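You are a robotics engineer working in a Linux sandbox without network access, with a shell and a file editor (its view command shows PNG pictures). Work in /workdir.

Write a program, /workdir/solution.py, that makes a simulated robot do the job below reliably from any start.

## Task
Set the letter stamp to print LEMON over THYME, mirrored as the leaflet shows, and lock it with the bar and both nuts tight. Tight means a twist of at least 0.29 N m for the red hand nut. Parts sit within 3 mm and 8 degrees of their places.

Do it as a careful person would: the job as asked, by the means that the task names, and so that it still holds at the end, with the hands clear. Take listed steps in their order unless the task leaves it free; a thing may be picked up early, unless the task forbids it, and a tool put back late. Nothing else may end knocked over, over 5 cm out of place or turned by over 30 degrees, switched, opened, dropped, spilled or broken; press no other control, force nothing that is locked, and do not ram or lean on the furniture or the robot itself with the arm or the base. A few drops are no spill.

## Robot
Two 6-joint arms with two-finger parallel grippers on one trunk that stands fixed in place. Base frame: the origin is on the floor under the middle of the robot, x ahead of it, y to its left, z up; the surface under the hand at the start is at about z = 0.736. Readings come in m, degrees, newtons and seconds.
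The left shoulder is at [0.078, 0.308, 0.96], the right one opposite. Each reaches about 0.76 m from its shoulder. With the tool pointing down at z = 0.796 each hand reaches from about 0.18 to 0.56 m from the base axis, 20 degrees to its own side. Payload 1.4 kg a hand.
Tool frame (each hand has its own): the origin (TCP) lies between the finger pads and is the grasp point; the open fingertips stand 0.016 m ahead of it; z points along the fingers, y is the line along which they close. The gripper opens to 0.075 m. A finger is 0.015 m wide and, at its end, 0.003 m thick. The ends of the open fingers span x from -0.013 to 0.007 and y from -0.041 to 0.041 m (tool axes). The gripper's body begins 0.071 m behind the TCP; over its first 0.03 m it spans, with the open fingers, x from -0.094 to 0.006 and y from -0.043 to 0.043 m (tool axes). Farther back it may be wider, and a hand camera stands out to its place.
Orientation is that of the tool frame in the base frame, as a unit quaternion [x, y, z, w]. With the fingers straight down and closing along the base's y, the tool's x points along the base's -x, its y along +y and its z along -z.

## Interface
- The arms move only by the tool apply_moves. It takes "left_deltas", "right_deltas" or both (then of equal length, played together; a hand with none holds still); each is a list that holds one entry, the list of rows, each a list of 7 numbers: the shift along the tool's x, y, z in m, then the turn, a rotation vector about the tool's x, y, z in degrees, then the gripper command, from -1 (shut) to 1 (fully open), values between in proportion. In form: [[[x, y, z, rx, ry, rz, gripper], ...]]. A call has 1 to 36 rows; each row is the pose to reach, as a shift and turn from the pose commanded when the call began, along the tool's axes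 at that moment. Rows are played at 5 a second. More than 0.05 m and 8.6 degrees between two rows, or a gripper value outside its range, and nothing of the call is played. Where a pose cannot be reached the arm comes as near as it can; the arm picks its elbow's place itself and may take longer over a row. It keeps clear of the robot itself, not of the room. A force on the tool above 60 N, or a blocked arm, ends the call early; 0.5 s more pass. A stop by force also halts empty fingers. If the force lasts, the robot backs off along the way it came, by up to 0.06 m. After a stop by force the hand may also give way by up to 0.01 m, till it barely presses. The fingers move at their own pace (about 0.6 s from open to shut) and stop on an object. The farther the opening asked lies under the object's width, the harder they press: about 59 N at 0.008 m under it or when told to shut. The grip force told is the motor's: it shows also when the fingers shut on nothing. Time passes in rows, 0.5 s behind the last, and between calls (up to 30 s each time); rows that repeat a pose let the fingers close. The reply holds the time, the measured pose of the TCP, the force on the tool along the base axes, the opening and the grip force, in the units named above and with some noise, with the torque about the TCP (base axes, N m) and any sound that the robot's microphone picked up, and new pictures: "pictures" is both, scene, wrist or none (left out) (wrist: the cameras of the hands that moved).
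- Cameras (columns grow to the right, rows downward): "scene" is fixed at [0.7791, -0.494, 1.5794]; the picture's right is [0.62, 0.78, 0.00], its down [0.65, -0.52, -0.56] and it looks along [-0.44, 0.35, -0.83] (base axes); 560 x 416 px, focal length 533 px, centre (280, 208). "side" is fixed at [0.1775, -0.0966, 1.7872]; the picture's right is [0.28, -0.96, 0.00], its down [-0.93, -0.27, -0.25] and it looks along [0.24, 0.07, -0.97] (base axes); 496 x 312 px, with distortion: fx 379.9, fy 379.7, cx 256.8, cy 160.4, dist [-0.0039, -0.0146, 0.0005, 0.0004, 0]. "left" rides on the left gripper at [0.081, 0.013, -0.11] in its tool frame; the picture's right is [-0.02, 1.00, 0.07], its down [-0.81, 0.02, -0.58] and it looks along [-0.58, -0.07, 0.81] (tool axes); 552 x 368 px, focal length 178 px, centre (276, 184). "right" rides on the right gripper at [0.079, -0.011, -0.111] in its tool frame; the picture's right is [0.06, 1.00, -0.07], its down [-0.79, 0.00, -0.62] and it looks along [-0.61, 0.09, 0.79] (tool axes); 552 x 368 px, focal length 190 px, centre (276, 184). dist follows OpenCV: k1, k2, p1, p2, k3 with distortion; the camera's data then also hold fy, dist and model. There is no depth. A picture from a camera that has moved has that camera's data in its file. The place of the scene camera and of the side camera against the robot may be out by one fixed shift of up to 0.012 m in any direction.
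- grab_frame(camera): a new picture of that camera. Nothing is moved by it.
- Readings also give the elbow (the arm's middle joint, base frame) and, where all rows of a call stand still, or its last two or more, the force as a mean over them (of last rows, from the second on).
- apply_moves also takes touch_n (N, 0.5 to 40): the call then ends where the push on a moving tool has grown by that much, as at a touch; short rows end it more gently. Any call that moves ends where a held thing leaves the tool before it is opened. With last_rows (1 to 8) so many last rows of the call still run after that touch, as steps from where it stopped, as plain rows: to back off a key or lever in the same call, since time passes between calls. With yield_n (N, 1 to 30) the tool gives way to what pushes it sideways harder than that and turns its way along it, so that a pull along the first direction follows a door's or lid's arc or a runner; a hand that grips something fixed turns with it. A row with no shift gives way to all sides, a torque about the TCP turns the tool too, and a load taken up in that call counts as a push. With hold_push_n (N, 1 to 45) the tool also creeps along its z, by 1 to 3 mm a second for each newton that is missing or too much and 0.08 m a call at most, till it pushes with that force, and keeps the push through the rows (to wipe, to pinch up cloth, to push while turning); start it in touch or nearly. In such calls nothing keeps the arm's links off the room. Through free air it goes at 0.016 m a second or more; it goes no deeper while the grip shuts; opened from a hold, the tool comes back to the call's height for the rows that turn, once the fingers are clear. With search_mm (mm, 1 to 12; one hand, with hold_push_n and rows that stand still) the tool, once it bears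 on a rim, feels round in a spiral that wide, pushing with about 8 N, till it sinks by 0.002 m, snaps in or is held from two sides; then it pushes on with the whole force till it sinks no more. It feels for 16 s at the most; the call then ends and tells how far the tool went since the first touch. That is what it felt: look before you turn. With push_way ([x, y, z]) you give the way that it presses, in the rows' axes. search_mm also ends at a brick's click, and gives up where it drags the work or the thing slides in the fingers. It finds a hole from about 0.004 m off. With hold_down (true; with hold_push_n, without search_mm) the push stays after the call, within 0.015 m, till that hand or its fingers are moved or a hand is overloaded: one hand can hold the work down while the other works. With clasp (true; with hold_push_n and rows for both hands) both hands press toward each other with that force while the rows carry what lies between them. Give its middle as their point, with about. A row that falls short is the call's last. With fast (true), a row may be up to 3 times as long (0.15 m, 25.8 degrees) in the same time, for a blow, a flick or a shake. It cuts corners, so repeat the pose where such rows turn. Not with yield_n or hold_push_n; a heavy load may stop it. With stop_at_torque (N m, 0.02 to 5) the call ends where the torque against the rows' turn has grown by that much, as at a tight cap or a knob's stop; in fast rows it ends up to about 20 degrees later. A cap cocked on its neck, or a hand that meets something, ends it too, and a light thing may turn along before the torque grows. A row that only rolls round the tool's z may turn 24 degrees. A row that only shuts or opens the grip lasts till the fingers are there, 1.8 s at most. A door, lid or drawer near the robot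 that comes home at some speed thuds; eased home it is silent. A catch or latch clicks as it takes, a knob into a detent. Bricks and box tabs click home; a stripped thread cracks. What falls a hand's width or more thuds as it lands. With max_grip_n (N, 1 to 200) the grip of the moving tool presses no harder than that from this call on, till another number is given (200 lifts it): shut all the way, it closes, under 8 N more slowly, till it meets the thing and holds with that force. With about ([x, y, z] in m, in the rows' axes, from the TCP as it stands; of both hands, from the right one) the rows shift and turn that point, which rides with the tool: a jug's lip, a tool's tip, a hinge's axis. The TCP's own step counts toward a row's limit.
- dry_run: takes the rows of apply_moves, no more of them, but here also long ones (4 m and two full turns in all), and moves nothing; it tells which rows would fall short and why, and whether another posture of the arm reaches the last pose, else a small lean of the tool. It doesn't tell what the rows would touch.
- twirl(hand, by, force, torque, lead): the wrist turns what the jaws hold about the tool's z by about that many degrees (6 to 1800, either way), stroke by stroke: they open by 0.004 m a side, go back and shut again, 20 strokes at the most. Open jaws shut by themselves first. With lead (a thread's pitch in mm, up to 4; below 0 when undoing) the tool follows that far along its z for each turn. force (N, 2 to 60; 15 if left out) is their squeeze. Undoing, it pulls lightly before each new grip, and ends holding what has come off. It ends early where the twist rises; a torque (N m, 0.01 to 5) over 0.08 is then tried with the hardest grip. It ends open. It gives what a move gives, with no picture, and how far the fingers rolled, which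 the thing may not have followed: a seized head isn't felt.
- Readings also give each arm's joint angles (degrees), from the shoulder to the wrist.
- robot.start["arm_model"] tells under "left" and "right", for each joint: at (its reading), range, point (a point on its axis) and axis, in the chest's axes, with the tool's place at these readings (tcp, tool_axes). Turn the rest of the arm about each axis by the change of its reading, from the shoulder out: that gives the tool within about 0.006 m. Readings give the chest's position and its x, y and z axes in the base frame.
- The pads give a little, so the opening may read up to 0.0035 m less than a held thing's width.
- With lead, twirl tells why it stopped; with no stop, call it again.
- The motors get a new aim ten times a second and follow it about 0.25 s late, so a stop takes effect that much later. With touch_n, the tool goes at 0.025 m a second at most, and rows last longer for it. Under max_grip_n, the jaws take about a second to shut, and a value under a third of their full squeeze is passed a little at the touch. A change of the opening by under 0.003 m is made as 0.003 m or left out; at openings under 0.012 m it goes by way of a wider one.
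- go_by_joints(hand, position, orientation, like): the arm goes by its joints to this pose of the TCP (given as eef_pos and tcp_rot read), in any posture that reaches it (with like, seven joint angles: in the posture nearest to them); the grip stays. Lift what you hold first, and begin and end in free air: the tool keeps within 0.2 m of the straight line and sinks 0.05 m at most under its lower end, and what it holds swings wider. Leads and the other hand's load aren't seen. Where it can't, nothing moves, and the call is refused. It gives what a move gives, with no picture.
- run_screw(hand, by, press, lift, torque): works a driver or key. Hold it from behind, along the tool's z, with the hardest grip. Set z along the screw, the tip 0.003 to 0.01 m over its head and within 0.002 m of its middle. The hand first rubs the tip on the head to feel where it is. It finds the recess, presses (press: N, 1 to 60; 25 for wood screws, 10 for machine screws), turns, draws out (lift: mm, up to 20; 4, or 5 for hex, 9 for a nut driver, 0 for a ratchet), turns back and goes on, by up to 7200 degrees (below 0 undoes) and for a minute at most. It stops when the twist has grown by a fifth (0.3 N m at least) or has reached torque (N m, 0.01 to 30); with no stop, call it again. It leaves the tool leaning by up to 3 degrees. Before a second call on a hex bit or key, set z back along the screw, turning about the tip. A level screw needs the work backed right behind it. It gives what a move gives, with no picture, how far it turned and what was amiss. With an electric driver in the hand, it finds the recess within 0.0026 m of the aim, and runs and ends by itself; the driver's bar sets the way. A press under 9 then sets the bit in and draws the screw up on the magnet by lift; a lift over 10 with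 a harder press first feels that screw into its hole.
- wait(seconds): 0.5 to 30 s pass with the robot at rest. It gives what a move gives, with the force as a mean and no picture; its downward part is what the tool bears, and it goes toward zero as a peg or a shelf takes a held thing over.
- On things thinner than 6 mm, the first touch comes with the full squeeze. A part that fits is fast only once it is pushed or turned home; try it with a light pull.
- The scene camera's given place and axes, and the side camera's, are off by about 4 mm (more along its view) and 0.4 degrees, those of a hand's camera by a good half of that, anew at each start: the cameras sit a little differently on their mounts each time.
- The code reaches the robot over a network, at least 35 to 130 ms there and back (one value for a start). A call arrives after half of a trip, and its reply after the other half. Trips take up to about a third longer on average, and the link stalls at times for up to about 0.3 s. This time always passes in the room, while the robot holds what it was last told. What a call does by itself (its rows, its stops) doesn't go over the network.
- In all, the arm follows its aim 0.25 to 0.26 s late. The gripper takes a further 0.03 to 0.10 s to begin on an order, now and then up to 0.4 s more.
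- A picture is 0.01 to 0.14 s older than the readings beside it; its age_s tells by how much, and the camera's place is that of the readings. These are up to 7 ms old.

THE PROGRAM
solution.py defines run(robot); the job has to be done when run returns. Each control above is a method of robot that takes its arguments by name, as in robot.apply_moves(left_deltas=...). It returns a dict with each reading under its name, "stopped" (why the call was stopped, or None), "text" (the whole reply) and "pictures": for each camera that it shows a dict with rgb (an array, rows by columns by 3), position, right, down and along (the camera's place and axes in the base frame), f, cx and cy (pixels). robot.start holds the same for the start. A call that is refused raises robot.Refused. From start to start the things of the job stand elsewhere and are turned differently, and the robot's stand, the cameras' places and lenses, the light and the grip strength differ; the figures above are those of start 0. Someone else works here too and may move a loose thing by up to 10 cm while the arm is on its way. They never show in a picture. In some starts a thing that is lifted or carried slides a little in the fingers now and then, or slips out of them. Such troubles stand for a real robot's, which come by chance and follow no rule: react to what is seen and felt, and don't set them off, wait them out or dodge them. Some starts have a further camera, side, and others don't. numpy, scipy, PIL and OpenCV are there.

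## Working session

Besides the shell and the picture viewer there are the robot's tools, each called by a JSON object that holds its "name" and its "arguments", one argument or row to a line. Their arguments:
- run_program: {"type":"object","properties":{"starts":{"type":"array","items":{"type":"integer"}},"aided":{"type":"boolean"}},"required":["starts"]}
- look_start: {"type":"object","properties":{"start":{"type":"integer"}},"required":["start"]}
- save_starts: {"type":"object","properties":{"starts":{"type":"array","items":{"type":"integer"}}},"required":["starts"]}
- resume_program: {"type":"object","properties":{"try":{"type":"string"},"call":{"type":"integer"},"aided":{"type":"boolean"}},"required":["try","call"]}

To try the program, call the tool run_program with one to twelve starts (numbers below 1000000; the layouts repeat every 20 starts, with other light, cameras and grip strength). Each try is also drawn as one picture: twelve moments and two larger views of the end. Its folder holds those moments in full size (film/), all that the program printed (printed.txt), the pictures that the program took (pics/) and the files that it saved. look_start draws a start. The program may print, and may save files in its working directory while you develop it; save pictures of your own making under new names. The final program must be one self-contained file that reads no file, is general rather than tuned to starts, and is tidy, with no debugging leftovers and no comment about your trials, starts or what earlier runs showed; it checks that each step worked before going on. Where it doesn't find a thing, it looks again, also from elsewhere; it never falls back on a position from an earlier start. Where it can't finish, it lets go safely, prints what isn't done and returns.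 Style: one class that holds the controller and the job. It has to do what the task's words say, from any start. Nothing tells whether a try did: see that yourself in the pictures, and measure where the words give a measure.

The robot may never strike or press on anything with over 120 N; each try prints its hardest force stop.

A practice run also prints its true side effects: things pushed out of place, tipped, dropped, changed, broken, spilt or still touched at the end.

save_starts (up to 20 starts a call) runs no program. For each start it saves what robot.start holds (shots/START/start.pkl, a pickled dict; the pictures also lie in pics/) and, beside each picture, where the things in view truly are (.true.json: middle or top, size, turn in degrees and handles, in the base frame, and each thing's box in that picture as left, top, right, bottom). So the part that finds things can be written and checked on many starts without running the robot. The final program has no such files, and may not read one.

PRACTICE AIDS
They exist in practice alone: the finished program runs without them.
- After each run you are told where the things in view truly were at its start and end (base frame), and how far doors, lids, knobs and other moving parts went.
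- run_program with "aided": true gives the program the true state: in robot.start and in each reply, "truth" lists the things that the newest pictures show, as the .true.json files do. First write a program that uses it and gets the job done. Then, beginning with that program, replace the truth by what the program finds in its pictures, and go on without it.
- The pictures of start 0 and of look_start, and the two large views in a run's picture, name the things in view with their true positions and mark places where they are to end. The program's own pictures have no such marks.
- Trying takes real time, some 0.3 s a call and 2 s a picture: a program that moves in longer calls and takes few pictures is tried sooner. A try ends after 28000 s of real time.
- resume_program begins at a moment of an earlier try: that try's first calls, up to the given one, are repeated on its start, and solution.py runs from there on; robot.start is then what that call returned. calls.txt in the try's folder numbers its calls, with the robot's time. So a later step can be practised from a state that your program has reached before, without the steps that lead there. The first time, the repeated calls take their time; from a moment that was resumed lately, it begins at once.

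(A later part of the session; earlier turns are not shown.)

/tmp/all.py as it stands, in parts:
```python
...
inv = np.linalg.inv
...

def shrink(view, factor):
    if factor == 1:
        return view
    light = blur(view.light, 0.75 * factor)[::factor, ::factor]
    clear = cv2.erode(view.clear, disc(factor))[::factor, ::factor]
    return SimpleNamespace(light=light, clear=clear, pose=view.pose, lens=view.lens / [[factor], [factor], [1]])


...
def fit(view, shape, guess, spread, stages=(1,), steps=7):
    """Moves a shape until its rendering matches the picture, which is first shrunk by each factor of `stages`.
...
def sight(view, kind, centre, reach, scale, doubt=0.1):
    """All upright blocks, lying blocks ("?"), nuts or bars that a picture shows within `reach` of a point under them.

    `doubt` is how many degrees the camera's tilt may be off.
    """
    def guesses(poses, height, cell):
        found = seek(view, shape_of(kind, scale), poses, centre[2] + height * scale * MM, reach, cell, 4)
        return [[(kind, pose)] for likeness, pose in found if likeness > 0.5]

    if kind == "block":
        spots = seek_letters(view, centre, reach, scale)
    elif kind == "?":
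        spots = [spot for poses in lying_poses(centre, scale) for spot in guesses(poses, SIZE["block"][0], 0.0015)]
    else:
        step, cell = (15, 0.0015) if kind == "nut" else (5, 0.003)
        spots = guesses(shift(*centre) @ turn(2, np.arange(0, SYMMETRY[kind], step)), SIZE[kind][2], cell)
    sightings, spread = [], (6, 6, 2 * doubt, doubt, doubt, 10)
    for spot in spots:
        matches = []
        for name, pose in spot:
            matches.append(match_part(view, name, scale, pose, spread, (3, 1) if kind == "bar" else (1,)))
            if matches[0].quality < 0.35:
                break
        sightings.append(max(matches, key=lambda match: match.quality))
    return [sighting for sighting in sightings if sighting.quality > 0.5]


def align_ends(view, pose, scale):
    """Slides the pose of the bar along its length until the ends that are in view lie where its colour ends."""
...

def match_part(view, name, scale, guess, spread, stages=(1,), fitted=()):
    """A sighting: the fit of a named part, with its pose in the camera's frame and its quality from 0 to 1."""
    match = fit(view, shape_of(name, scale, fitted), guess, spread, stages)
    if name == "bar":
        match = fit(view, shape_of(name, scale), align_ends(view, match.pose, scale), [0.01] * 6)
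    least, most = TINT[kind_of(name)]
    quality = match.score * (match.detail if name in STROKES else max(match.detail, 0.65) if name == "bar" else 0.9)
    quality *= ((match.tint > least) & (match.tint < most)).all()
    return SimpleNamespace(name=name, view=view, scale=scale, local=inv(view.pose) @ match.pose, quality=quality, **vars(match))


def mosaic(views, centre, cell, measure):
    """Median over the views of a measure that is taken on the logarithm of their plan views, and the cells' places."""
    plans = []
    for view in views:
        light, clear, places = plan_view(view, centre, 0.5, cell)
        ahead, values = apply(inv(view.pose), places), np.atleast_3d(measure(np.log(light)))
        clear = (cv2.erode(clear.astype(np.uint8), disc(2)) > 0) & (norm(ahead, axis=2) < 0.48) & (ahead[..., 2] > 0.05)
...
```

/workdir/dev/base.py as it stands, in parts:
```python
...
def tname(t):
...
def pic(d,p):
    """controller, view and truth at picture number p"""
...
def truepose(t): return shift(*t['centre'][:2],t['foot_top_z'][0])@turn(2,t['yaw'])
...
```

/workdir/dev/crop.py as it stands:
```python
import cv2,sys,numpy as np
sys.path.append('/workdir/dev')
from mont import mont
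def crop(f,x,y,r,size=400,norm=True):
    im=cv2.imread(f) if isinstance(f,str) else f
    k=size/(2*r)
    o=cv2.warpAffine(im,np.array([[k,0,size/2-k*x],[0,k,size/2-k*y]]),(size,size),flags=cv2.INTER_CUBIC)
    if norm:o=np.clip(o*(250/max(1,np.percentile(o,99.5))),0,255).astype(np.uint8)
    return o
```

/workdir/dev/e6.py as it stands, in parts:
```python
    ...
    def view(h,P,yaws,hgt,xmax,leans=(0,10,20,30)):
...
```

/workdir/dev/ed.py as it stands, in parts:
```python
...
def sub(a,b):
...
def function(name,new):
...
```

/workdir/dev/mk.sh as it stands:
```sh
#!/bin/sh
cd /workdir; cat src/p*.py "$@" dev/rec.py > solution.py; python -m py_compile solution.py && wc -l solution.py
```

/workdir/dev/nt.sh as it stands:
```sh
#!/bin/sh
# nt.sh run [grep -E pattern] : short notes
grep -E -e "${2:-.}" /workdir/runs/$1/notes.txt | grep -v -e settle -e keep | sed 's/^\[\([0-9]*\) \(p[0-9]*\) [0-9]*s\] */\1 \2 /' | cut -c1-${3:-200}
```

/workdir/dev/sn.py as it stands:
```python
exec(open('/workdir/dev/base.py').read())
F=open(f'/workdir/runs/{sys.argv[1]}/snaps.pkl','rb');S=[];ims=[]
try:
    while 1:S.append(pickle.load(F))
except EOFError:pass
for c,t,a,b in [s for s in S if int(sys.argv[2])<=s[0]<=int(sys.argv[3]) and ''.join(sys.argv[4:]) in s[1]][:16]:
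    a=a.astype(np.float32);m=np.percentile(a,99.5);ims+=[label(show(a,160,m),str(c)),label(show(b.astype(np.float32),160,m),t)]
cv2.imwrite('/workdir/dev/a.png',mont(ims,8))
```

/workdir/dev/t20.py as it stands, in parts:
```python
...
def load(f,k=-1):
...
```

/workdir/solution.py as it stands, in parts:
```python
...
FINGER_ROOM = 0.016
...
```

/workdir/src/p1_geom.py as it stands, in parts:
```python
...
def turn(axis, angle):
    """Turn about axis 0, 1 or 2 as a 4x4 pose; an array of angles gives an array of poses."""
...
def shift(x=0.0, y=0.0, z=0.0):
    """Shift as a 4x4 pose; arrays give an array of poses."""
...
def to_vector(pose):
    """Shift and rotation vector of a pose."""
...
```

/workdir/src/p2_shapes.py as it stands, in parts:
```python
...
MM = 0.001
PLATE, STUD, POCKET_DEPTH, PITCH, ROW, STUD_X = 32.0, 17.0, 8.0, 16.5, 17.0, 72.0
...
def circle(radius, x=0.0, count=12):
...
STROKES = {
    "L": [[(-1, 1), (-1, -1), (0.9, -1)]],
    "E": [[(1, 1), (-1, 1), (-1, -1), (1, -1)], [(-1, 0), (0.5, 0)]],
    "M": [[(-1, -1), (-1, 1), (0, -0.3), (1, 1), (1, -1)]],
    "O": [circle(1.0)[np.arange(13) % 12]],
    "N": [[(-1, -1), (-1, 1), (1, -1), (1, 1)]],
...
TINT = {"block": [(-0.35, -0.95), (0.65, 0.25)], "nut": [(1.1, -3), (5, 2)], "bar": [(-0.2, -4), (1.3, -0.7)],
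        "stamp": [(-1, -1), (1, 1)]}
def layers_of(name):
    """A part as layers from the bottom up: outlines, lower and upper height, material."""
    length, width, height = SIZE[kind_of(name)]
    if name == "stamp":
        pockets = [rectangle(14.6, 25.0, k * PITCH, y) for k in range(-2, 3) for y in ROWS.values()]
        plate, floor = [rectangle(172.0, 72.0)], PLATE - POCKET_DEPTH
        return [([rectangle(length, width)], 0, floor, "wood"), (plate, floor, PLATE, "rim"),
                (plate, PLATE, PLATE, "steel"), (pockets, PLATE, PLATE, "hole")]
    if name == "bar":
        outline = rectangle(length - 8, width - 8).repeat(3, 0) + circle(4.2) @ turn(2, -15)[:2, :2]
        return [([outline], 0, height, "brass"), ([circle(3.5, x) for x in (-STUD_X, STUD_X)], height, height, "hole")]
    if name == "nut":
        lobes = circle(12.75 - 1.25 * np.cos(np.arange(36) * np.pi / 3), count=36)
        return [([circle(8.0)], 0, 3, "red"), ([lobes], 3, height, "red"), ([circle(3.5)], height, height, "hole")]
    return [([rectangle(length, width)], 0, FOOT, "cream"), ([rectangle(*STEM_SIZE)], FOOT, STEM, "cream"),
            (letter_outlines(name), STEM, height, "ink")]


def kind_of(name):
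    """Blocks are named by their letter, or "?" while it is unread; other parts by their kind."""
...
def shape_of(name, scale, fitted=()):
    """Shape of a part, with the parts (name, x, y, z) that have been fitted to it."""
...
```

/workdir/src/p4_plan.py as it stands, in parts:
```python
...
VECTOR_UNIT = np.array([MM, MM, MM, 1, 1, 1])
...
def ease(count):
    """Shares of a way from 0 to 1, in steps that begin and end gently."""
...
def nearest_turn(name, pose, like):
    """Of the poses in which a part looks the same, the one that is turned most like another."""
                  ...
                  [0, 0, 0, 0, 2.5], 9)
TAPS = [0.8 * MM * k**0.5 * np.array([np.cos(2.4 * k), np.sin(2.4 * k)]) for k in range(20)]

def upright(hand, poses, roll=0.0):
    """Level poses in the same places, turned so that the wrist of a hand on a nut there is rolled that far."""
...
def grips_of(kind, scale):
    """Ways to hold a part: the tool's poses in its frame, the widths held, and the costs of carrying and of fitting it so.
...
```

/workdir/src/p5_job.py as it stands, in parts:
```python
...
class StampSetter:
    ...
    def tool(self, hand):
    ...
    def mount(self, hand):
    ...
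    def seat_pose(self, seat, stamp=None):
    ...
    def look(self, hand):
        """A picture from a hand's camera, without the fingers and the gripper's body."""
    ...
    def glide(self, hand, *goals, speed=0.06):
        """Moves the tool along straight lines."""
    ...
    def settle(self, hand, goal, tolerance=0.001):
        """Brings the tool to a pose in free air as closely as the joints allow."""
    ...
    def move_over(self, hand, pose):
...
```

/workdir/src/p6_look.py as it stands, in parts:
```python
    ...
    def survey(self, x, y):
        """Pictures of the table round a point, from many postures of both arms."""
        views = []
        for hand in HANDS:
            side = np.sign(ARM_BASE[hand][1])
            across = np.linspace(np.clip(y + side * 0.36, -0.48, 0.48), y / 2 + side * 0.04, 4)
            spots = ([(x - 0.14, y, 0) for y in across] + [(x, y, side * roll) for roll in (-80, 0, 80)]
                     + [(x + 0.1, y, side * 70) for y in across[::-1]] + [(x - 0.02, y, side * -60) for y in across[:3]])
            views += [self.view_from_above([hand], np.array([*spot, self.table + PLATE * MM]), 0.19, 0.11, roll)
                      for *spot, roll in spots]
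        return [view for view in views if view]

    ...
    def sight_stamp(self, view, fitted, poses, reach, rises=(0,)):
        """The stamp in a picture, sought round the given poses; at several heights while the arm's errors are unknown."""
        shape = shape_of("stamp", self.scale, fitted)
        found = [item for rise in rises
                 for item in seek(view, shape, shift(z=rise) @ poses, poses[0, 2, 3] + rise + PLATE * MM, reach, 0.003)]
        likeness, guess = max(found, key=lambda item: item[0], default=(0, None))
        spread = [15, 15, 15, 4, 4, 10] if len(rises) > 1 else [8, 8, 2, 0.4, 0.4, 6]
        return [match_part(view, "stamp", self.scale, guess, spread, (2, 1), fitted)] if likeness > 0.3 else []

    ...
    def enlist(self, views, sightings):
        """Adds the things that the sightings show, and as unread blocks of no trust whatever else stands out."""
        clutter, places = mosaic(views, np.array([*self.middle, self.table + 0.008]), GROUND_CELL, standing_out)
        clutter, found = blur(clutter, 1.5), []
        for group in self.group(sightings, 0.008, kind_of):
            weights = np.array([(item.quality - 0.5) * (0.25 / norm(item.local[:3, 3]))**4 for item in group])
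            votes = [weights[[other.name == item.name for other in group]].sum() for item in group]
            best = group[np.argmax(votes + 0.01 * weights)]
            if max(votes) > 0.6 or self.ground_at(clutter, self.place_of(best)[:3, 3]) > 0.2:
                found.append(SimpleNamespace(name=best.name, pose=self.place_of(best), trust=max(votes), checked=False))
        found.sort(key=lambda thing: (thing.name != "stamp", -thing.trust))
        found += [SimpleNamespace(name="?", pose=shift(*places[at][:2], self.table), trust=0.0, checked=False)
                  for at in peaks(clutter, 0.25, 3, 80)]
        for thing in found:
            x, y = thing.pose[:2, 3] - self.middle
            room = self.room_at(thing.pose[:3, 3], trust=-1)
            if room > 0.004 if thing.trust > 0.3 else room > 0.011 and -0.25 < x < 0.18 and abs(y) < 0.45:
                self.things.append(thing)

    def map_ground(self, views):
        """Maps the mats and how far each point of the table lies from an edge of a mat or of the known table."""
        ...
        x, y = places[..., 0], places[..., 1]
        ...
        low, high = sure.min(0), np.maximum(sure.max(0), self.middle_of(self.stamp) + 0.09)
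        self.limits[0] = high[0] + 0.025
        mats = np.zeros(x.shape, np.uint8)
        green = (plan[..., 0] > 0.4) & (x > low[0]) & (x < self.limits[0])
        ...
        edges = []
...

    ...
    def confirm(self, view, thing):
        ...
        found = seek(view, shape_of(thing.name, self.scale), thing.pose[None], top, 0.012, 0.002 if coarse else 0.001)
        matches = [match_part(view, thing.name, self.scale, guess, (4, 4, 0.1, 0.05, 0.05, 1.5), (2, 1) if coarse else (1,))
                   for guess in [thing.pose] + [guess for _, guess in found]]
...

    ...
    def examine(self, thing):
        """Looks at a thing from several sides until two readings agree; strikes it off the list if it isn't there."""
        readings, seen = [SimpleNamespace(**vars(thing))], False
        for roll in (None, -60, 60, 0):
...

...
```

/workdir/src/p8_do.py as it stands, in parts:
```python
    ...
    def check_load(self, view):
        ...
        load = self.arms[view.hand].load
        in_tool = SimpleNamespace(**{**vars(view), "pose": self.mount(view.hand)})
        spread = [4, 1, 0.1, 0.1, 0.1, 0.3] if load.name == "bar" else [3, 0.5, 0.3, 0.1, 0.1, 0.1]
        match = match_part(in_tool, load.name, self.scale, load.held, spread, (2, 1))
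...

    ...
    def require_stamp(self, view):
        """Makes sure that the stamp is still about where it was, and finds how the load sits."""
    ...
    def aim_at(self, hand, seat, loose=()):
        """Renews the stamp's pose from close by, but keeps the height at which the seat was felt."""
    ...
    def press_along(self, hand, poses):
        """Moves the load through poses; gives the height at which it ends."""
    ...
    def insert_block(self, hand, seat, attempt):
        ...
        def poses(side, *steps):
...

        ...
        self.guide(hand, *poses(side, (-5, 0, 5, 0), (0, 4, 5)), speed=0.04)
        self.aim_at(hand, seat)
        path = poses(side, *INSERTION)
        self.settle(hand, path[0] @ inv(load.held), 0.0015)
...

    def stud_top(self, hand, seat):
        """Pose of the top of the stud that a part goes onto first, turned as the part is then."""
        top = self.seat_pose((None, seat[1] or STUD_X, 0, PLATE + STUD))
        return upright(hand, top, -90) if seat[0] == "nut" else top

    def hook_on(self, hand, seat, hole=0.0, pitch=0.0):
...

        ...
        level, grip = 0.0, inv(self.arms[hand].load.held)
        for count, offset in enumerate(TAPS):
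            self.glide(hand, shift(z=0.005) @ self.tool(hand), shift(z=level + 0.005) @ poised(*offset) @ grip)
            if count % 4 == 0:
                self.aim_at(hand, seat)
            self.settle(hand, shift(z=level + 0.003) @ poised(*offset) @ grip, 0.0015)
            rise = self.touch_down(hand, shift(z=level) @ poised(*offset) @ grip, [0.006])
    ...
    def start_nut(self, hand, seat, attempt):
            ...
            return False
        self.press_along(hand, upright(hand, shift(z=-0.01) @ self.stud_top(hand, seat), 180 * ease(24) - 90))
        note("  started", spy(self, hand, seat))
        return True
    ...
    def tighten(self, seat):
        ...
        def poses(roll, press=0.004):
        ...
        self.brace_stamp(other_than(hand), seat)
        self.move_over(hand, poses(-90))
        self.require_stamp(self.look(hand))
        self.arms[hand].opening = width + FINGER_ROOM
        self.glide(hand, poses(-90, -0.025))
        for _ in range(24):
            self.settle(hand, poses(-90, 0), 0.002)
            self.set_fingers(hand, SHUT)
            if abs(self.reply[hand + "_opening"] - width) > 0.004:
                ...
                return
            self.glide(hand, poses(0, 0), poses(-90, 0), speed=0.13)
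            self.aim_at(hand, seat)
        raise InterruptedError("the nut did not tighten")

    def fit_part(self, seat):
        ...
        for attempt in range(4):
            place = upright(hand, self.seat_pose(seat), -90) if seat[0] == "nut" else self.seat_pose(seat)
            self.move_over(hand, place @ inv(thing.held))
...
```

```bash
cd /workdir; sh dev/nt.sh 030_start0 "." 150 | grep -v -e confirm -e " near " -e " at " -e touch -e " load " -e " stamp \[0.[5-9]" | head -80
```

```text
2 p2 berth 6.61 work [2.8] [0.36 -0.11] -70 from [0.36 -0.14] -24.44 right 44 [bar]
6 p4 berth 3.81 work [2.8] [0.36 -0.11] -70 from [0.36 -0.14] -24.44 right 44 []
12 p6 grip 4.4 4.62 59 [-0.37 0 0.86]
19 p7 plan bar right cost 1.37 take 1.3 grip 59 slack 0 tilt 14.03 direct
23 p9 SETBACK a part was not in its place
28 p11 plan bar right cost 3.36 take 3.29 grip 59 slack 0 tilt 14.04 direct
32 p13 SETBACK a part was not in its place
37 p15 plan bar right cost 5.36 take 5.29 grip 59 slack 0 tilt 14.03 direct
45 p17 grip 14 14.96 59.4 [0.43 0 1.4]
58 p21 tap [0 0] 0.26 [1.9 0.06 30.8] true [5.4, 0.2, 30.6] yaw 179 tilt 14[(-70.0, 0)][]
62 p22 tap [-0.59 0.54] -0.09 [2.3 0.77 30.6] true [6.7, 0.8, 30.6] yaw 179 tilt 14[(-70.0, 0)][]
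66 p23 tap [0.1 -1.1] 0.61 [1.3 -0.04 31.6] true [6.6, -2.4, 31.6] yaw 179 tilt 14[(-70.0, 0)][]
72 p24 tap [0.84 1.1] -0.33 [3 1.5 30.6] true [10.4, -0.6, 30.6] yaw 179 tilt 14[(-70.0, 0)][]
74 p25 stamp [0.21 0.61] 0.57 [-5.1 2.6 0.34 0.64 0.52 0.64]
79 p26 tap [-1.6 -0.28] -5.36 [1.9 -0.55 26.5] true [1.9, -0.7, 24.6] yaw -180 tilt 13[(-70.0, 0)][]
81 p27 lower -1 [2.4 -0.67 12.9 -0.11 8.6 -0.2] [5.2 1.3 1.5] true [0.9, -0.3, 11.6] yaw -180 tilt 9[(-70.0, 0)][]
84 p28 lower 6.92 [0.09 1.5 0.1 0.18 -0.12 -0.18] [-2.2 1.2 8.1] true [0.0, 0.0, 0.6] yaw -180 tilt 0[(-70.0, 0)][]
97 p30 FITTED [bar 0 0 32] true [0.0, 0.0, 0.6] yaw -180 tilt 0
100 p31 plan nut right cost 0 take 0 grip 15 slack 0 tilt 0 direct
109 p33 grip 22.4 23.27 59.2 [-0.14 0 0.13]
120 p37 tap [0 0] 0.09 [-0.33 0.01 7.2] true [-1.6, 0.7, 8.9] yaw -148 tilt 1[(-70.0, 0)][]
124 p38 tap [-0.59 0.54] 0.19 [-1.1 0.4 7.3] true [-2.6, 1.1, 8.9] yaw -148 tilt 1[(-70.0, 0)][]
128 p39 tap [0.1 -1.1] 0.54 [2.5 1.1 7.7] true [1.0, 1.9, 8.9] yaw -148 tilt 1[(-70.0, 0)][]
132 p40 tap [0.84 1.1] -0.01 [-0.21 0.85 7.5] true [-1.3, 1.7, 8.9] yaw -148 tilt 1[(-70.0, 0)][]
137 p42 tap [-1.6 -0.28] -3.16 [1.2 -1.3 5] true [-0.1, -0.9, 5.9] yaw -148 tilt 0[(-70.0, 0)][]
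139 p43 started true [-0.4, -0.7, 4.9] yaw 34 tilt 0[(-71.0, 0)][]
145 p44 FITTED [nut 72 0 40] true [-0.4, -0.7, 4.9] yaw 34 tilt 0
157 p47 stroke False 89.08 -0.02 22 [5 0.2 2] true [-0.0, -0.5, 4.9] yaw -142 tilt 0[(-73.0, 0)][]
161 p48 stamp [0.39 0.43 0.43] 0.64 [-3.8 1.2 0.56 0.49 0.82 -1.7]
165 p49 stroke False 89.21 -0.01 22 [5.2 0.8 4.4] true [-0.0, -0.5, 3.9] yaw 38 tilt 0[(-73.0, 0)][]
173 p51 stroke False 88.89 0.03 22 [3.6 -0.2 1.9] true [0.6, 0.6, 3.9] yaw -140 tilt 0[(-75.0, 0)][]
177 p52 stamp [0.47 0.48 0.48] 0.65 [-2.1 -0.89 0.55 0.27 0.44 -1]
181 p53 stroke False 89.44 -0.02 22 [3.9 -0.4 4.9] true [-0.8, 0.0, 2.9] yaw 41 tilt 0[(-76.0, 0)][]
189 p55 stroke False 88.79 0.05 22 [2.7 0.7 3.5] true [-0.1, -0.0, 2.9] yaw -137 tilt 0[(-77.0, 0)][]
197 p57 stroke False 89 0 22 [5 0 3.9] true [-0.3, 0.2, 1.9] yaw 44 tilt 0[(-78.0, 0)][]
206 p59 stroke False 89.17 0.02 22 [2.4 -0.8 5.3] true [0.3, -0.8, 1.9] yaw -134 tilt 0[(-79.0, 0)][]
215 p61 stroke False 88.81 0.04 22 [3.7 -0.7 3.9] true [0.1, 0.5, 0.9] yaw 48 tilt 0[(-81.0, 0)][]
224 p63 stroke False 89.36 -0.04 22 [4.5 -0.1 4.3] true [0.1, 0.5, 0.9] yaw -132 tilt 0[(-81.0, 0)][]
233 p65 stroke False 89.48 -0.01 22 [5.1 -1 5.8] true [-0.1, 0.7, 0.9] yaw 49 tilt 0[(-82.0, 0)][]
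242 p67 stroke True 4.9 -0.29 22 [0.1 0.4 2] true [0.3, 0.5, -0.1] yaw -41 tilt 0[(-87.0, 0)][]
244 p68 step 8.9 0.2 [0 3.1 6] [1.5 -0.4 -1.2] true [0.3, 0.7, -0.1] yaw -41 tilt 0[(-88.0, 0)][]
246 p69 step 12.9 0.33 [3.3 2.4 7.2] [1.3 0.5 -1.6] true [0.2, -0.2, -0.1] yaw -43 tilt 0[(-89.0, 0)][]
248 p70 step 16.9 0.37 [-5.6 0.5 5.4] [1.4 0.5 -2.5] true [0.2, -0.2, -0.1] yaw -46 tilt 0[(-89.0, 0)][]
250 p71 step 20.9 0.41 [-3.9 -1.5 6.3] [0.9 -0.3 -1.4] true [0.2, 0.0, -0.1] yaw -49 tilt 0[(-90.0, 0)][]
252 p72 step 24.9 0.43 [2.9 3.1 6.4] [0.7 -0.6 -2.2] true [0.2, -0.8, -0.1] yaw -51 tilt 0[(-91.0, 0)][]
256 p73 TIGHT 0.43 true [-0.2, -0.3, -0.1] yaw -51 tilt 0[(-82.0, 0)][]
Traceback (most recent call last):
  File "solution.py", line 1805, in run
    try: _run(_R)
         ~~~~^^^^
  File "solution.py", line 1783, in run
    StampSetter(robot).work()
    ~~~~~~~~~~~~~~~~~~~~~~~^^
  File "solution.py", line 1773, in work
    self.advance()
    ~~~~~~~~~~~~^^
  File "solution.py", line 1761, in advance
    (self.tighten if seat in self.fitted else self.fit_part)(seat)
    ~~~~~~~~~~~~~~~~~~~~~~~~~~~~~~~~~~~~~~~~~~~~~~~~~~~~~~~~^^^^^^
  File "solution.py", line 1713, in fit_part
    thing = self.find(seat[0])
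  File "solution.py", line 1218, in find
    raise RuntimeError(f"no {name} was found")
RuntimeError: no nut was found
379 p131 cpu 36.37
```

```bash
cd /workdir; sh dev/nt.sh 030_start0 "confirm bar" 150; python dev/pv.py 030_start0 f 9 13 48 72
```

```text
21 p8 confirm bar [0.48 0.48] 0.73 0.57 1 [2.3 1.1 -0.04 -0.01 0 1.3]
23 p9 confirm bar [0.39 0.38] 0.59 0.54 1 [-2 -0.66 -0.1 -0 0.03 2.8]
30 p12 confirm bar [0.46 0.45] 0.7 0.57 1 [3.5 2.5 -0.03 -0.01 0 1.6]
32 p13 confirm bar [0.41 0.41] 0.64 0.55 1 [-2.2 -1.6 -0.1 -0 0.02 3.2]
39 p16 confirm bar [0.45 0.47] 0.72 0.45 1 [3.6 2.4 -0.03 0 -0 2]
41 p17 confirm bar [0.47 0.47] 0.62 0.76 1 [-0.66 -1.5 -0.09 0 0.02 3.2]
```

View /workdir/dev/a.png

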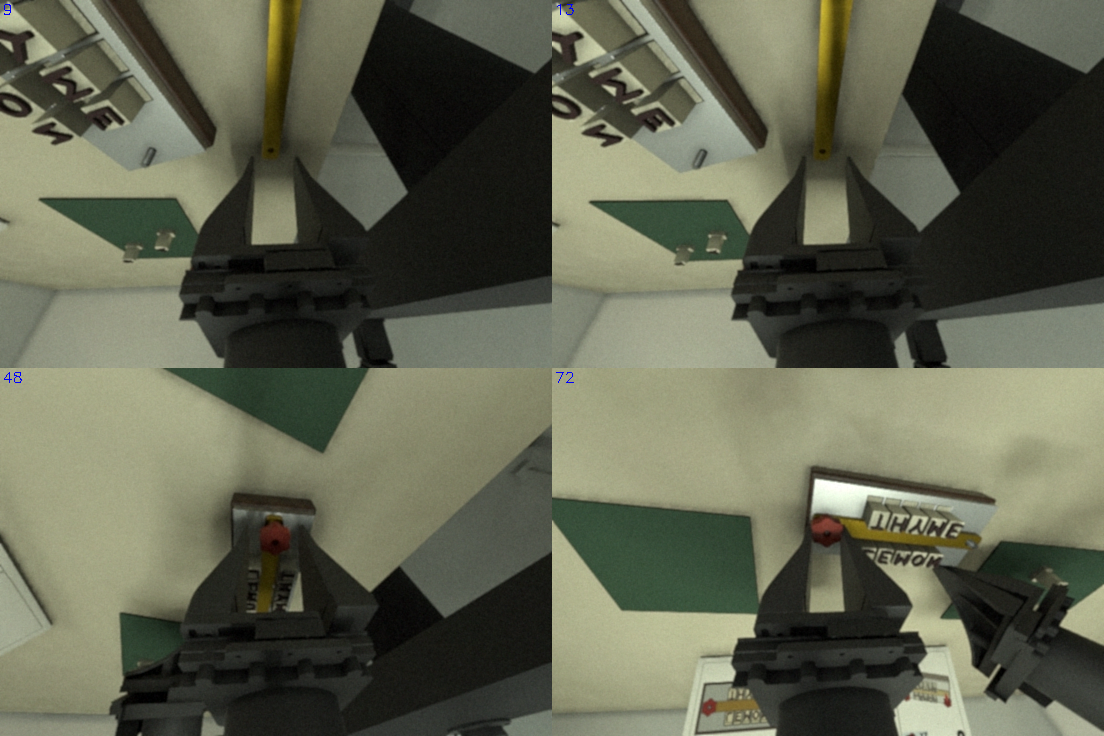

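```bash
cd /workdir; python dev/sn.py 030_start0 20 42 bar
```

```text
(no output)
```

View /workdir/dev/a.png

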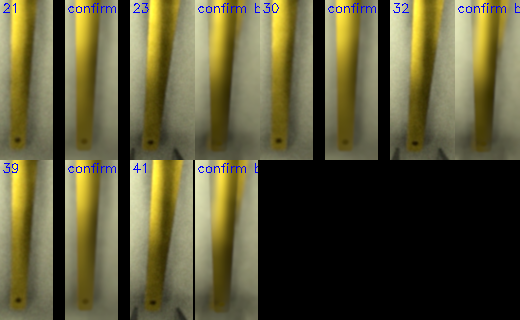

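```bash
cd /workdir; python - <<'E'
exec(open('/workdir/dev/ed.py').read())
function('match_part','''
def match_part(view, name, scale, guess, spread, stages=(1,), fitted=()):
    """A sighting: the fit of a named part, with its pose in the camera's frame and its quality from 0 to 1.

    The bar gleams unevenly, so it is fitted by its hue alone.
    """
    shape = shape_of(name, scale, fitted)
    if name == "bar":
        hues = altered(view, light=0.5 * (view.light + 1e-4) / (view.light.max(2, keepdims=True) + 1e-4))
        pose = align_ends(view, fit(hues, shape, guess, spread, (4, 2, 1), 3).pose, scale)
        match = fit(hues, shape, pose, [0.01] * 6, (2,))
    else:
        match = fit(view, shape, guess, spread, stages)
    least, most = TINT[kind_of(name)]
    quality = match.score * (match.detail if name in STROKES else 0.9) * ((match.tint > least) & (match.tint < most)).all()
    return altered(match, name=name, view=view, scale=scale, local=inv(view.pose) @ match.pose, quality=quality)
''')
sub('''def shrink(view, factor):''','''def altered(record, **changes):
    return SimpleNamespace(**{**vars(record), **changes})


def shrink(view, factor):''')
sub('''SimpleNamespace(**{**vars(view), "pose": self.mount(view.hand)})''','''altered(view, pose=self.mount(view.hand))''')
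sub('''[SimpleNamespace(**vars(thing))]''','''[altered(thing)]''')
sub('''return [([outline], 0, height, "brass"), ([circle(3.5, x) for x in (-STUD_X, STUD_X)], height, height, "hole")]''','''return [([outline], 0, height, "brass")]''')
sub('''match_part(view, name, scale, pose, spread, (3, 1) if kind == "bar" else (1,))''','''match_part(view, name, scale, pose, spread)''')
sub('''(4, 4, 0.1, 0.05, 0.05, 1.5), (2, 1) if coarse else (1,))''','''(4, 4, 0.1 + coarse, 0.05, 0.05, 1.5))''')
E
cat > dev/t35.py <<'E'
exec(open('/workdir/dev/base.py').read())
QUIET=True;h='right'
for d,p in [('028_start0',p) for p in (3,5,6,39,41)]+[('030_start0',p) for p in (8,9,13,17)]:
    J,v,T=pic(d,p);b=[t for t in T if tname(t)=='bar'][0];P=shift(-.009,.004)@truepose(b);P[2,3]=J.table
    P=nearest_turn('bar',P,J.tool(h)@inv(grips_of('bar',J.scale).poses[57]));o=[];t=time.time()
    for x,y,a in ((-8,3,2),(0,0,0),(8,-3,-2)):
        m=match_part(v,'bar',J.scale,P@shift(x*MM,y*MM)@turn(2,a),(4,4,1.1,.05,.05,1.5));e=to_vector(shift(-.06)@inv(P)@m.pose@shift(.06))/VECTOR_UNIT;o.append(f'{e[[0,1,2,5]].round(1)} {m.quality:.2f}|')
    print(p,*o,round(time.time()-t,1))
for d,p,k in [('029_start0',p,57) for p in (7,8,9,17,18)]+[('030_start0',p,59) for p in (18,19,20)]:
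    J,v,T=pic(d,p);P=inv(grips_of('bar',J.scale).poses[k]);o=[]
    for x,y,a in ((-8,1,0),(0,0,0),(8,-1,0)):
        m=match_part(altered(v,pose=J.mount(h)),'bar',J.scale,P@shift(x*MM,y*MM),[4,1,.1,.1,.1,.3]);e=to_vector(shift(-.06)@inv(P)@m.pose@shift(.06))/VECTOR_UNIT;o.append(f'{e[[0,1,2,5]].round(1)} {m.quality:.2f}|')
    print(p,*o)
E
python dev/t35.py
```

```text
3 [ 0.4  0.7 -0.2  1.5] 0.80| [ 0.4  0.6 -0.2  1.5] 0.81| [ 0.4  0.6 -0.3  1.5] 0.81| 0.4
5 [0.4 2.8 1.  1.6] 0.84| [0.6 2.8 0.7 1.5] 0.83| [0.7 2.8 0.5 1.6] 0.83| 0.2
6 [-0.1  2.2  2.3  1.2] 0.84| [0.2 2.3 1.9 1.2] 0.84| [0.3 2.3 1.6 1.3] 0.85| 0.3
39 [ 3.7 -1.3  1.4  1.4] 0.84| [ 3.8 -1.4  1.4  1.4] 0.84| [ 3.9 -1.4  1.1  1.3] 0.83| 0.2
41 [ 2.4 -0.7  2.2  1.2] 0.84| [ 2.5 -0.7  2.   1.2] 0.84| [ 2.8 -0.7  1.5  1.2] 0.83| 0.3
8 [1.9 3.8 1.2 2.1] 0.88| [2.4 3.7 0.7 2.1] 0.88| [2.6 3.8 0.5 2.1] 0.88| 0.2
9 [-0.6  4.2  2.1  1.9] 0.85| [-0.1  4.2  1.5  2. ] 0.85| [0.7 4.3 0.6 2. ] 0.86| 0.4
13 [-1.8  3.6  2.5  1.9] 0.86| [-0.8  3.6  1.6  1.9] 0.86| [-0.2  3.7  1.   1.9] 0.86| 0.3
17 [-1.5  3.4  2.5  1.8] 0.85| [-0.7  3.4  1.8  1.8] 0.86| [0.4 3.6 0.7 1.9] 0.85| 0.3
7 [-2.9 -1.1 -0.1 -0.1] 0.86| [-2.9 -1.1 -0.1 -0.1] 0.86| [-2.9 -1.1 -0.  -0.1] 0.86|
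8 [-2.8 -0.6 -0.   0.1] 0.78| [-2.9 -0.7 -0.   0.1] 0.78| [-2.8 -0.7 -0.1  0.2] 0.77|
9 [-3.  -0.8  0.  -0. ] 0.75| [-2.9 -0.9 -0.1 -0. ] 0.74| [-2.9 -0.9 -0.  -0. ] 0.74|
17 [-2.1 -0.3 -0.1 -0.3] 0.83| [-2.1 -0.4 -0.1 -0.3] 0.83| [-2.1 -0.5 -0.  -0.3] 0.83|
18 [-1.8 -0.4 -0.1 -0.1] 0.73| [-1.9 -0.4 -0.1 -0. ] 0.73| [-1.9 -0.4 -0.1  0.1] 0.73|
18 [-5.8 -0.9  0.1  0.4] 0.84| [-5.2 -0.9 -0.4  0.3] 0.84| [-5.5 -1.  -0.1  0.3] 0.85|
19 [-5.4 -0.7  0.4  0.3] 0.79| [-4.  -0.6 -0.7  0.3] 0.79| [-5.2 -0.8  0.2  0.2] 0.78|
20 [-6.  -0.8  0.7  0.3] 0.79| [-4.2 -0.7 -0.6  0.3] 0.80| [-5.6 -0.9  0.4  0.3] 0.80|
```

```bash
cd /workdir; python - <<'E'
exec(open('/workdir/dev/ed.py').read())
sub('''(4, 4, 0.1 + coarse, 0.05, 0.05, 1.5))''','''(4, 4, 0.1, 0.05, 0.05, 1.5))''')
sub('''[4, 1, 0.1, 0.1, 0.1, 0.3] if load.name''','''[0.1, 1, 0.1, 0.1, 0.1, 0.3] if load.name''')
sub('''            if count % 4 == 0:
                self.aim_at(hand, seat)
''','''            self.aim_at(hand, seat)
''')
sub('''for count, offset in enumerate(TAPS):''','''for offset in TAPS - [pitch * 0.1 * MM, 0]:''')
sub('''TAPS = [0.8 * MM * k**0.5 * np.array([np.cos(2.4 * k), np.sin(2.4 * k)]) for k in range(20)]''','''TAPS = 0.8 * MM * np.array([(k**0.5 * np.cos(2.4 * k), k**0.5 * np.sin(2.4 * k)) for k in range(20)])''')
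sub('''return upright(hand, top, -90) if''','''return upright(hand, top) if''')
sub('''upright(hand, self.seat_pose(seat), -90) if''','''upright(hand, self.seat_pose(seat)) if''')
sub('''        self.press_along(hand, upright(hand, shift(z=-0.01) @ self.stud_top(hand, seat), 180 * ease(24) - 90))
''','''        rolls = np.concatenate([-90 * ease(12), 180 * ease(24) - 90])
        self.press_along(hand, upright(hand, shift(z=-0.009) @ self.stud_top(hand, seat), rolls))
''')
sub('''        self.move_over(hand, poses(-90))
        self.require_stamp(self.look(hand))
        self.arms[hand].opening = width + FINGER_ROOM
        self.glide(hand, poses(-90, -0.025))
        for _ in range(24):
            self.settle(hand, poses(-90, 0), 0.002)
''','''        self.move_over(hand, poses(0))
        self.require_stamp(self.look(hand))
        self.arms[hand].opening = width + FINGER_ROOM
        self.glide(hand, poses(0, -0.025), poses(0, 0))
        for _ in range(24):
            self.aim_at(hand, seat)
            self.glide(hand, poses(-90, 0), speed=0.1)
''')
sub('''            self.glide(hand, poses(0, 0), poses(-90, 0), speed=0.13)
            self.aim_at(hand, seat)
''','''            self.glide(hand, poses(0, 0), speed=0.1)
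''')
sub('''np.clip(y + side * 0.36, -0.48, 0.48)''','''np.clip(y + side * 0.4, -0.48, 0.48)''')
sub('''and abs(y) < 0.45:''','''and abs(y) < 0.55:''')
sub('''        self.limits[0] = high[0] + 0.025
''','''        self.limits = [high[0] + 0.025, min(self.limits[1], low[1] - 0.06), max(self.limits[2], high[1] + 0.06)]
''')
E
sh dev/mk.sh
```

```text
1851 solution.py
```

{"name": "run_program", "arguments": {
  "starts": [0,4],
  "aided": true
}}

```text
start 0: the program ran to its end; ended at 726 s after 412 calls; force stops 0; side effects: none; picture: runs/031_start0/film.png
truly, at the start (base frame, m): letter stamp block middle [0.448, -0.168, 0.759], turned 13.0 degrees; letter l block middle [0.328, -0.05, 0.752], turned 63.0 degrees; letter e block middle [0.446, 0.005, 0.752], turned -38.0 degrees; letter m block middle [0.471, -0.073, 0.752], turned 161.0 degrees; letter o block middle [0.52, -0.031, 0.752], turned 110.0 degrees; letter n block middle [0.423, 0.264, 0.756], turned 131.0 degrees; letter t block middle [0.41, -0.036, 0.752], turned -160.0 degrees; letter h block middle [0.328, 0.016, 0.752], turned -36.0 degrees; letter y block middle [0.556, 0.106, 0.752], turned -44.0 degrees; letter m block middle [0.509, -0.432, 0.752], turned -114.0 degrees; letter e block middle [0.339, -0.328, 0.752], turned 88.0 degrees; brass lock bar middle [0.266, -0.101, 0.74], turned -86.0 degrees; red hand nut middle [0.418, 0.339, 0.742], turned 141.0 degrees; red hand nut middle [0.277, -0.267, 0.742], turned 25.0 degrees; short type mat middle [0.446, -0.315, 0.738], turned -90.0 degrees; letter r block middle [0.48, 0.185, 0.756], turned -88.0 degrees
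truly, at the end (base frame, m): letter stamp block middle [0.388, -0.098, 0.759], turned -72.0 degrees; letter l block middle [0.412, -0.122, 0.774], turned -72.0 degrees; letter e block middle [0.446, 0.005, 0.752], turned -38.0 degrees; letter m block middle [0.403, -0.093, 0.774], turned -72.0 degrees; letter o block middle [0.398, -0.079, 0.774], turned -72.0 degrees; letter n block middle [0.393, -0.064, 0.774], turned -71.0 degrees; letter t block middle [0.415, -0.034, 0.752], turned -164.0 degrees; letter h block middle [0.328, 0.016, 0.752], turned -36.0 degrees; letter y block middle [0.556, 0.106, 0.752], turned -44.0 degrees; letter m block middle [0.509, -0.432, 0.752], turned -114.0 degrees; letter e block middle [0.407, -0.107, 0.774], turned -72.0 degrees; brass lock bar middle [0.266, -0.101, 0.74], turned -86.0 degrees; red hand nut middle [0.418, 0.339, 0.742], turned 141.0 degrees; red hand nut middle [0.277, -0.267, 0.742], turned 25.0 degrees; letter a block middle [0.41, 0.135, 0.756], turned -95.0 degrees; long type mat middle [0.445, 0.16, 0.738], turned -90.0 degrees
", line 1779, in work
    raise RuntimeError("there were too many setbacks")
RuntimeError: there were too many setbacks

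start 4: the program ran to its end; ended at 929 s after 619 calls; force stops 0; side effects: the hand isn't clear of ls type9; picture: runs/031_start4/film.png
truly, at the start (base frame, m): letter stamp block middle [0.502, -0.185, 0.758], turned -52.0 degrees; letter l block middle [0.584, 0.297, 0.749], turned 169.0 degrees; letter e block middle [0.508, -0.37, 0.753], turned -148.0 degrees; letter m block middle [0.311, -0.067, 0.749], turned -145.0 degrees; letter o block middle [0.649, -0.201, 0.749], turned -63.0 degrees; letter n block middle [0.309, -0.44, 0.749], turned 66.0 degrees; letter t block middle [0.382, 0.084, 0.749], turned -86.0 degrees; letter h block middle [0.351, -0.21, 0.749], turned -66.0 degrees; letter y block middle [0.608, -0.436, 0.749], turned -25.0 degrees; letter m block middle [0.634, -0.117, 0.749], turned 180.0 degrees; letter e block middle [0.701, 0.162, 0.749], turned -118.0 degrees; brass lock bar middle [0.384, -0.105, 0.736], turned -92.0 degrees; red hand nut middle [0.4, 0.161, 0.739], turned 102.0 degrees; red hand nut middle [0.352, -0.269, 0.739], turned 124.0 degrees; letter a block middle [0.495, 0.082, 0.753], turned -98.0 degrees; long type mat middle [0.531, 0.106, 0.734], turned -92.0 degrees
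truly, at the end (base frame, m): letter stamp block middle [0.491, -0.208, 0.758], turned -60.0 degrees; letter l block middle [0.458, -0.187, 0.774], turned 120.0 degrees; letter e block middle [0.467, -0.201, 0.774], turned 120.0 degrees; letter m block middle [0.515, -0.213, 0.774], turned 121.0 degrees; letter o block middle [0.484, -0.231, 0.774], turned -60.0 degrees; letter n block middle [0.493, -0.246, 0.774], turned -59.0 degrees; letter t block middle [0.489, -0.168, 0.774], turned 120.0 degrees; letter h block middle [0.498, -0.183, 0.774], turned 120.0 degrees; letter y block middle [0.506, -0.198, 0.774], turned 120.0 degrees; letter m block middle [0.476, -0.216, 0.774], turned 120.0 degrees; letter e block middle [0.701, 0.162, 0.749], turned -118.0 degrees; brass lock bar middle [0.384, -0.105, 0.736], turned -92.0 degrees; red hand nut middle [0.4, 0.161, 0.739], turned 102.0 degrees; red hand nut middle [0.352, -0.269, 0.739], turned 124.0 degrees; letter r block middle [0.567, 0.13, 0.753], turned -91.0 degrees; long type mat middle [0.531, 0.106, 0.734], turned -92.0 degrees
", line 1779, in work
    raise RuntimeError("there were too many setbacks")
RuntimeError: there were too many setbacks
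```

```bash
cd /workdir; for r in 031_start0 031_start4; do sh dev/nt.sh $r "things" 400;sh dev/nt.sh $r "SETB|FITTED|berth|plan|DROP" 100 | sed 's/FITTED \[\(.\)[^]]*\]/FIT \1/'; echo; done
```

```text
65 p34 things stamp:2.79(-6,6,-5;2) M:1.63(-7,8,3;1) A:1.49(-12,7,0;-0) bar:1.41(-7,6,15;-0) E:1.34(-9,7,2;-0) Y:1.17(-11,11,2;0) T:1.10(-9,6,2;1) E:1.02(-5,4,2;-1) M:0.94(-4,7,6;0) H:0.83(-11,6,3;1) nut:0.68(-6,4,0;1) L:0.58(-9,5,4;-1) N:0.51(-14,9,-4;-1) O:0.48(-8,8,2;2) R:0.27(-12,9,-4;1) nut:0.22(-16,7,2;1) ?:0.00(!bar -8,0,14;86) ?:0.00(!E 23,-1,2;-88) 36
65 p34 berth 8.95 work [4.3] [0.36 -0.11] -70 from [0.44 -0.16] 14.68 right 44 [L]
67 p35 berth 8.95 work [4.3] [0.36 -0.11] -70 from [0.44 -0.16] 14.68 right 44 [L]
67 p35 plan L right cost 4.09 take 0 grip 66 slack 0 tilt 0.01 [0.4 -0.45]
86 p40 berth 6.15 work [4.3] [0.36 -0.11] -70 from [0.44 -0.16] 14.68 right 44 []
100 p43 berth 0.24 work [4.2] [0.36 -0.11] -69.48 from [0.36 -0.11] -69.48 None 0 []
100 p43 plan L right cost 0.09 take 0 grip 47 slack 0 tilt 0.15 direct
102 p44 SETBACK a part was not in its place
102 p44 berth 0.24 work [4.2] [0.36 -0.11] -69.48 from [0.36 -0.11] -69.48 None 0 []
106 p46 plan L right cost 2.09 take 2 grip 47 slack 0 tilt 0.01 direct
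108 p47 SETBACK a part was not in its place
108 p47 berth 0.24 work [4.2] [0.36 -0.11] -69.48 from [0.36 -0.11] -69.48 None 0 []
112 p49 plan L right cost 3.73 take 2.57 grip 49 slack 0 tilt 20 direct
137 p55 FIT L true [0.2, 0.1, 0.5] yaw 0 tilt 0
139 p56 plan E right cost 0.09 take 0 grip 47 slack 0 tilt 0.02 direct
141 p57 SETBACK a part was not in its place
145 p59 plan E right cost 0.09 take 0 grip 47 slack 0 tilt 0.01 direct
173 p65 FIT E true [-0.3, 0.2, 0.5] yaw 0 tilt 0
175 p66 plan M right cost 0.1 take 0 grip 47 slack 0 tilt 0.01 direct
201 p72 FIT M true [-0.2, -0.9, 0.5] yaw 0 tilt 0
203 p73 plan O right cost 0.51 take 0.41 grip 47 slack 0 tilt 0.02 direct
229 p79 FIT O true [-0.6, -0.1, 0.5] yaw 1 tilt 0
232 p80 plan N left cost 4.33 take 0.12 grip 45 slack 0 tilt 20 [0.28 0.07]
250 p85 plan N right cost 0.09 take 0 grip 47 slack 0 tilt 0.64 direct
276 p91 FIT N true [-0.2, -0.5, 0.5] yaw 1 tilt 0
278 p92 plan T right cost 16.79 take 16.3 grip 46 slack 0 tilt 10.01 direct
280 p93 SETBACK a part was not in its place
284 p95 plan T right cost 13.43 take 12.94 grip 46 slack 0 tilt 10.04 direct
286 p96 SETBACK a part was not in its place
290 p98 plan T right cost 16.03 take 15.54 grip 46 slack 0 tilt 10.04 direct
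292 p99 SETBACK a part was not in its place
296 p101 plan T left cost 15.96 take 11.83 grip 46 slack 0 tilt 10.04 [0.26 0.12]
299 p102 SETBACK a part was not in its place
363 p127 plan ? left cost 45.52 take 36.24 grip 18 slack 0 tilt 0 [0.46 0.17]
368 p129 SETBACK a part was not in its place
374 p131 plan T right cost 25.47 take 24.98 grip 46 slack 0 tilt 10.04 direct
376 p132 SETBACK a part was not in its place
380 p134 plan T left cost 17.14 take 13.02 grip 46 slack 0 tilt 10.04 [0.26 0.13]
383 p135 SETBACK a part was not in its place
386 p136 plan T right cost 18.03 take 17.54 grip 46 slack 0 tilt 9.98 direct
388 p137 SETBACK a part was not in its place
392 p139 plan T left cost 19.38 take 15.25 grip 46 slack 0 tilt 10.03 [0.26 0.13]
395 p140 SETBACK a part was not in its place
398 p141 plan T right cost 21.03 take 20.54 grip 46 slack 0 tilt 10 direct
400 p142 SETBACK a part was not in its place
404 p144 plan T left cost 21.44 take 17.32 grip 46 slack 0 tilt 10.04 [0.26 0.13]
407 p145 SETBACK a part was not in its place
410 p146 plan T right cost 23.94 take 23.45 grip 46 slack 0 tilt 10 direct
412 p147 SETBACK a part was not in its place

65 p34 things stamp:4.29(-6,-9,-4;-1) bar:1.88(-4,-1,4;1) nut:1.16(-0,-4,6;-1) M:1.13(-8,-9,10;-1) T:1.12(-2,-7,5;-0) H:0.99(-7,-5,1;-2) M:0.99(-6,-7,8;1) O:0.96(-7,-12,6;-1) A:0.92(0,-7,6;-1) nut:0.78(-7,-7,3;-1) L:0.33(-0,-8,6;-1) Y:0.25(-10,-9,10;-1) R:0.17(1,-8,0;0) N:0.10(-11,-10,1;-0) ?:0.00(!E -7,-11,1;-32) ?:0.00(!L 13,14,5;11) 30
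65 p34 berth 12.96 work [17] [0.5 -0.19] 126.97 from [0.5 -0.19] 126.97 None 0 []
68 p35 plan L left cost 4.44 take 0.12 grip 49 slack 0 tilt 20 [0.45 -0.05]
87 p40 berth 10.96 work [15] [0.5 -0.19] 126.97 from [0.5 -0.19] 126.97 None 0 []
87 p40 plan L right cost 0.7 take 0.38 grip 48 slack 0 tilt 10.29 direct
111 p46 FIT L true [-0.2, -0.2, -0.6] yaw 1 tilt 0
123 p52 plan E right cost 0.09 take 0 grip 47 slack 0 tilt 0.01 direct
149 p58 FIT E true [-0.6, -0.6, -0.6] yaw 0 tilt 0
151 p59 plan M right cost 6.12 take 1.76 grip 50 slack 0 tilt 30.02 [0.41 -0.33]
170 p64 plan M right cost 0.09 take 0 grip 47 slack 0 tilt 0.1 direct
200 p70 FIT M true [0.1, -0.7, -0.6] yaw 0 tilt 0
202 p71 plan O right cost 6.55 take 2.19 grip 31 slack 0 tilt 30.02 [0.41 -0.33]
220 p76 plan O right cost 0.09 take 0 grip 47 slack 0 tilt 0.28 direct
249 p82 FIT O true [0.6, -0.1, -0.6] yaw -180 tilt 0
249 p82 plan N right cost 0.09 take 0 grip 47 slack 0 tilt 0.02 direct
278 p88 FIT N true [0.3, 0.5, -0.6] yaw -180 tilt 0
281 p89 plan T right cost 0.35 take 0.03 grip 48 slack 0 tilt 9.98 direct
309 p95 FIT T true [0.1, 0.1, -0.6] yaw 1 tilt 0
311 p96 plan H right cost 0.09 take 0 grip 47 slack 0 tilt 0.01 direct
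341 p102 FIT H true [0.3, -0.7, -0.6] yaw 0 tilt 0
342 p102 plan Y right cost 4.36 take 0.15 grip 11 slack 0 tilt 20.02 [0.41 0.05]
362 p107 plan Y right cost 0.09 take 0 grip 47 slack 0 tilt 0.17 direct
399 p114 FIT Y true [0.5, -0.1, -0.6] yaw 0 tilt 0
401 p115 plan M right cost 0.09 take 0 grip 47 slack 0 tilt 0.01 direct
436 p122 FIT M true [1.1, -0.3, -0.6] yaw 1 tilt 0
541 p169 plan E left cost 13.68 take 8.88 grip 33 slack 20 tilt 50.01 [0.47 -0.05]
545 p171 SETBACK a part was not in its place
551 p173 plan E left cost 15.66 take 10.85 grip 33 slack 20 tilt 50.01 [0.47 -0.05]
553 p174 SETBACK a part was not in its place
555 p175 plan E left cost 17.66 take 12.85 grip 33 slack 20 tilt 50.02 [0.47 -0.05]
557 p176 SETBACK a part was not in its place
559 p177 plan E left cost 19.66 take 14.86 grip 33 slack 20 tilt 50.02 [0.47 -0.05]
561 p178 SETBACK a part was not in its place
563 p179 plan E left cost 21.66 take 16.86 grip 33 slack 20 tilt 50.02 [0.47 -0.05]
565 p180 SETBACK a part was not in its place
567 p181 plan E left cost 23.65 take 18.85 grip 33 slack 20 tilt 50.01 [0.47 -0.05]
569 p182 SETBACK a part was not in its place
571 p183 plan E left cost 25.66 take 20.85 grip 33 slack 20 tilt 50.02 [0.47 -0.05]
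575 p185 SETBACK a part was not in its place
581 p187 plan E left cost 27.55 take 22.75 grip 33 slack 20 tilt 50.01 [0.47 -0.05]
585 p189 SETBACK a part was not in its place
591 p191 plan E left cost 29.56 take 24.76 grip 33 slack 20 tilt 50.01 [0.47 -0.05]
595 p193 SETBACK a part was not in its place
601 p195 plan E left cost 31.54 take 26.74 grip 33 slack 20 tilt 50.01 [0.47 -0.05]
603 p196 SETBACK a part was not in its place
605 p197 plan E left cost 33.62 take 28.81 grip 33 slack 20 tilt 50.01 [0.47 -0.05]
609 p199 SETBACK a part was not in its place
615 p201 plan E left cost 35.55 take 30.75 grip 33 slack 20 tilt 50.01 [0.47 -0.05]
619 p203 SETBACK a part was not in its place
```

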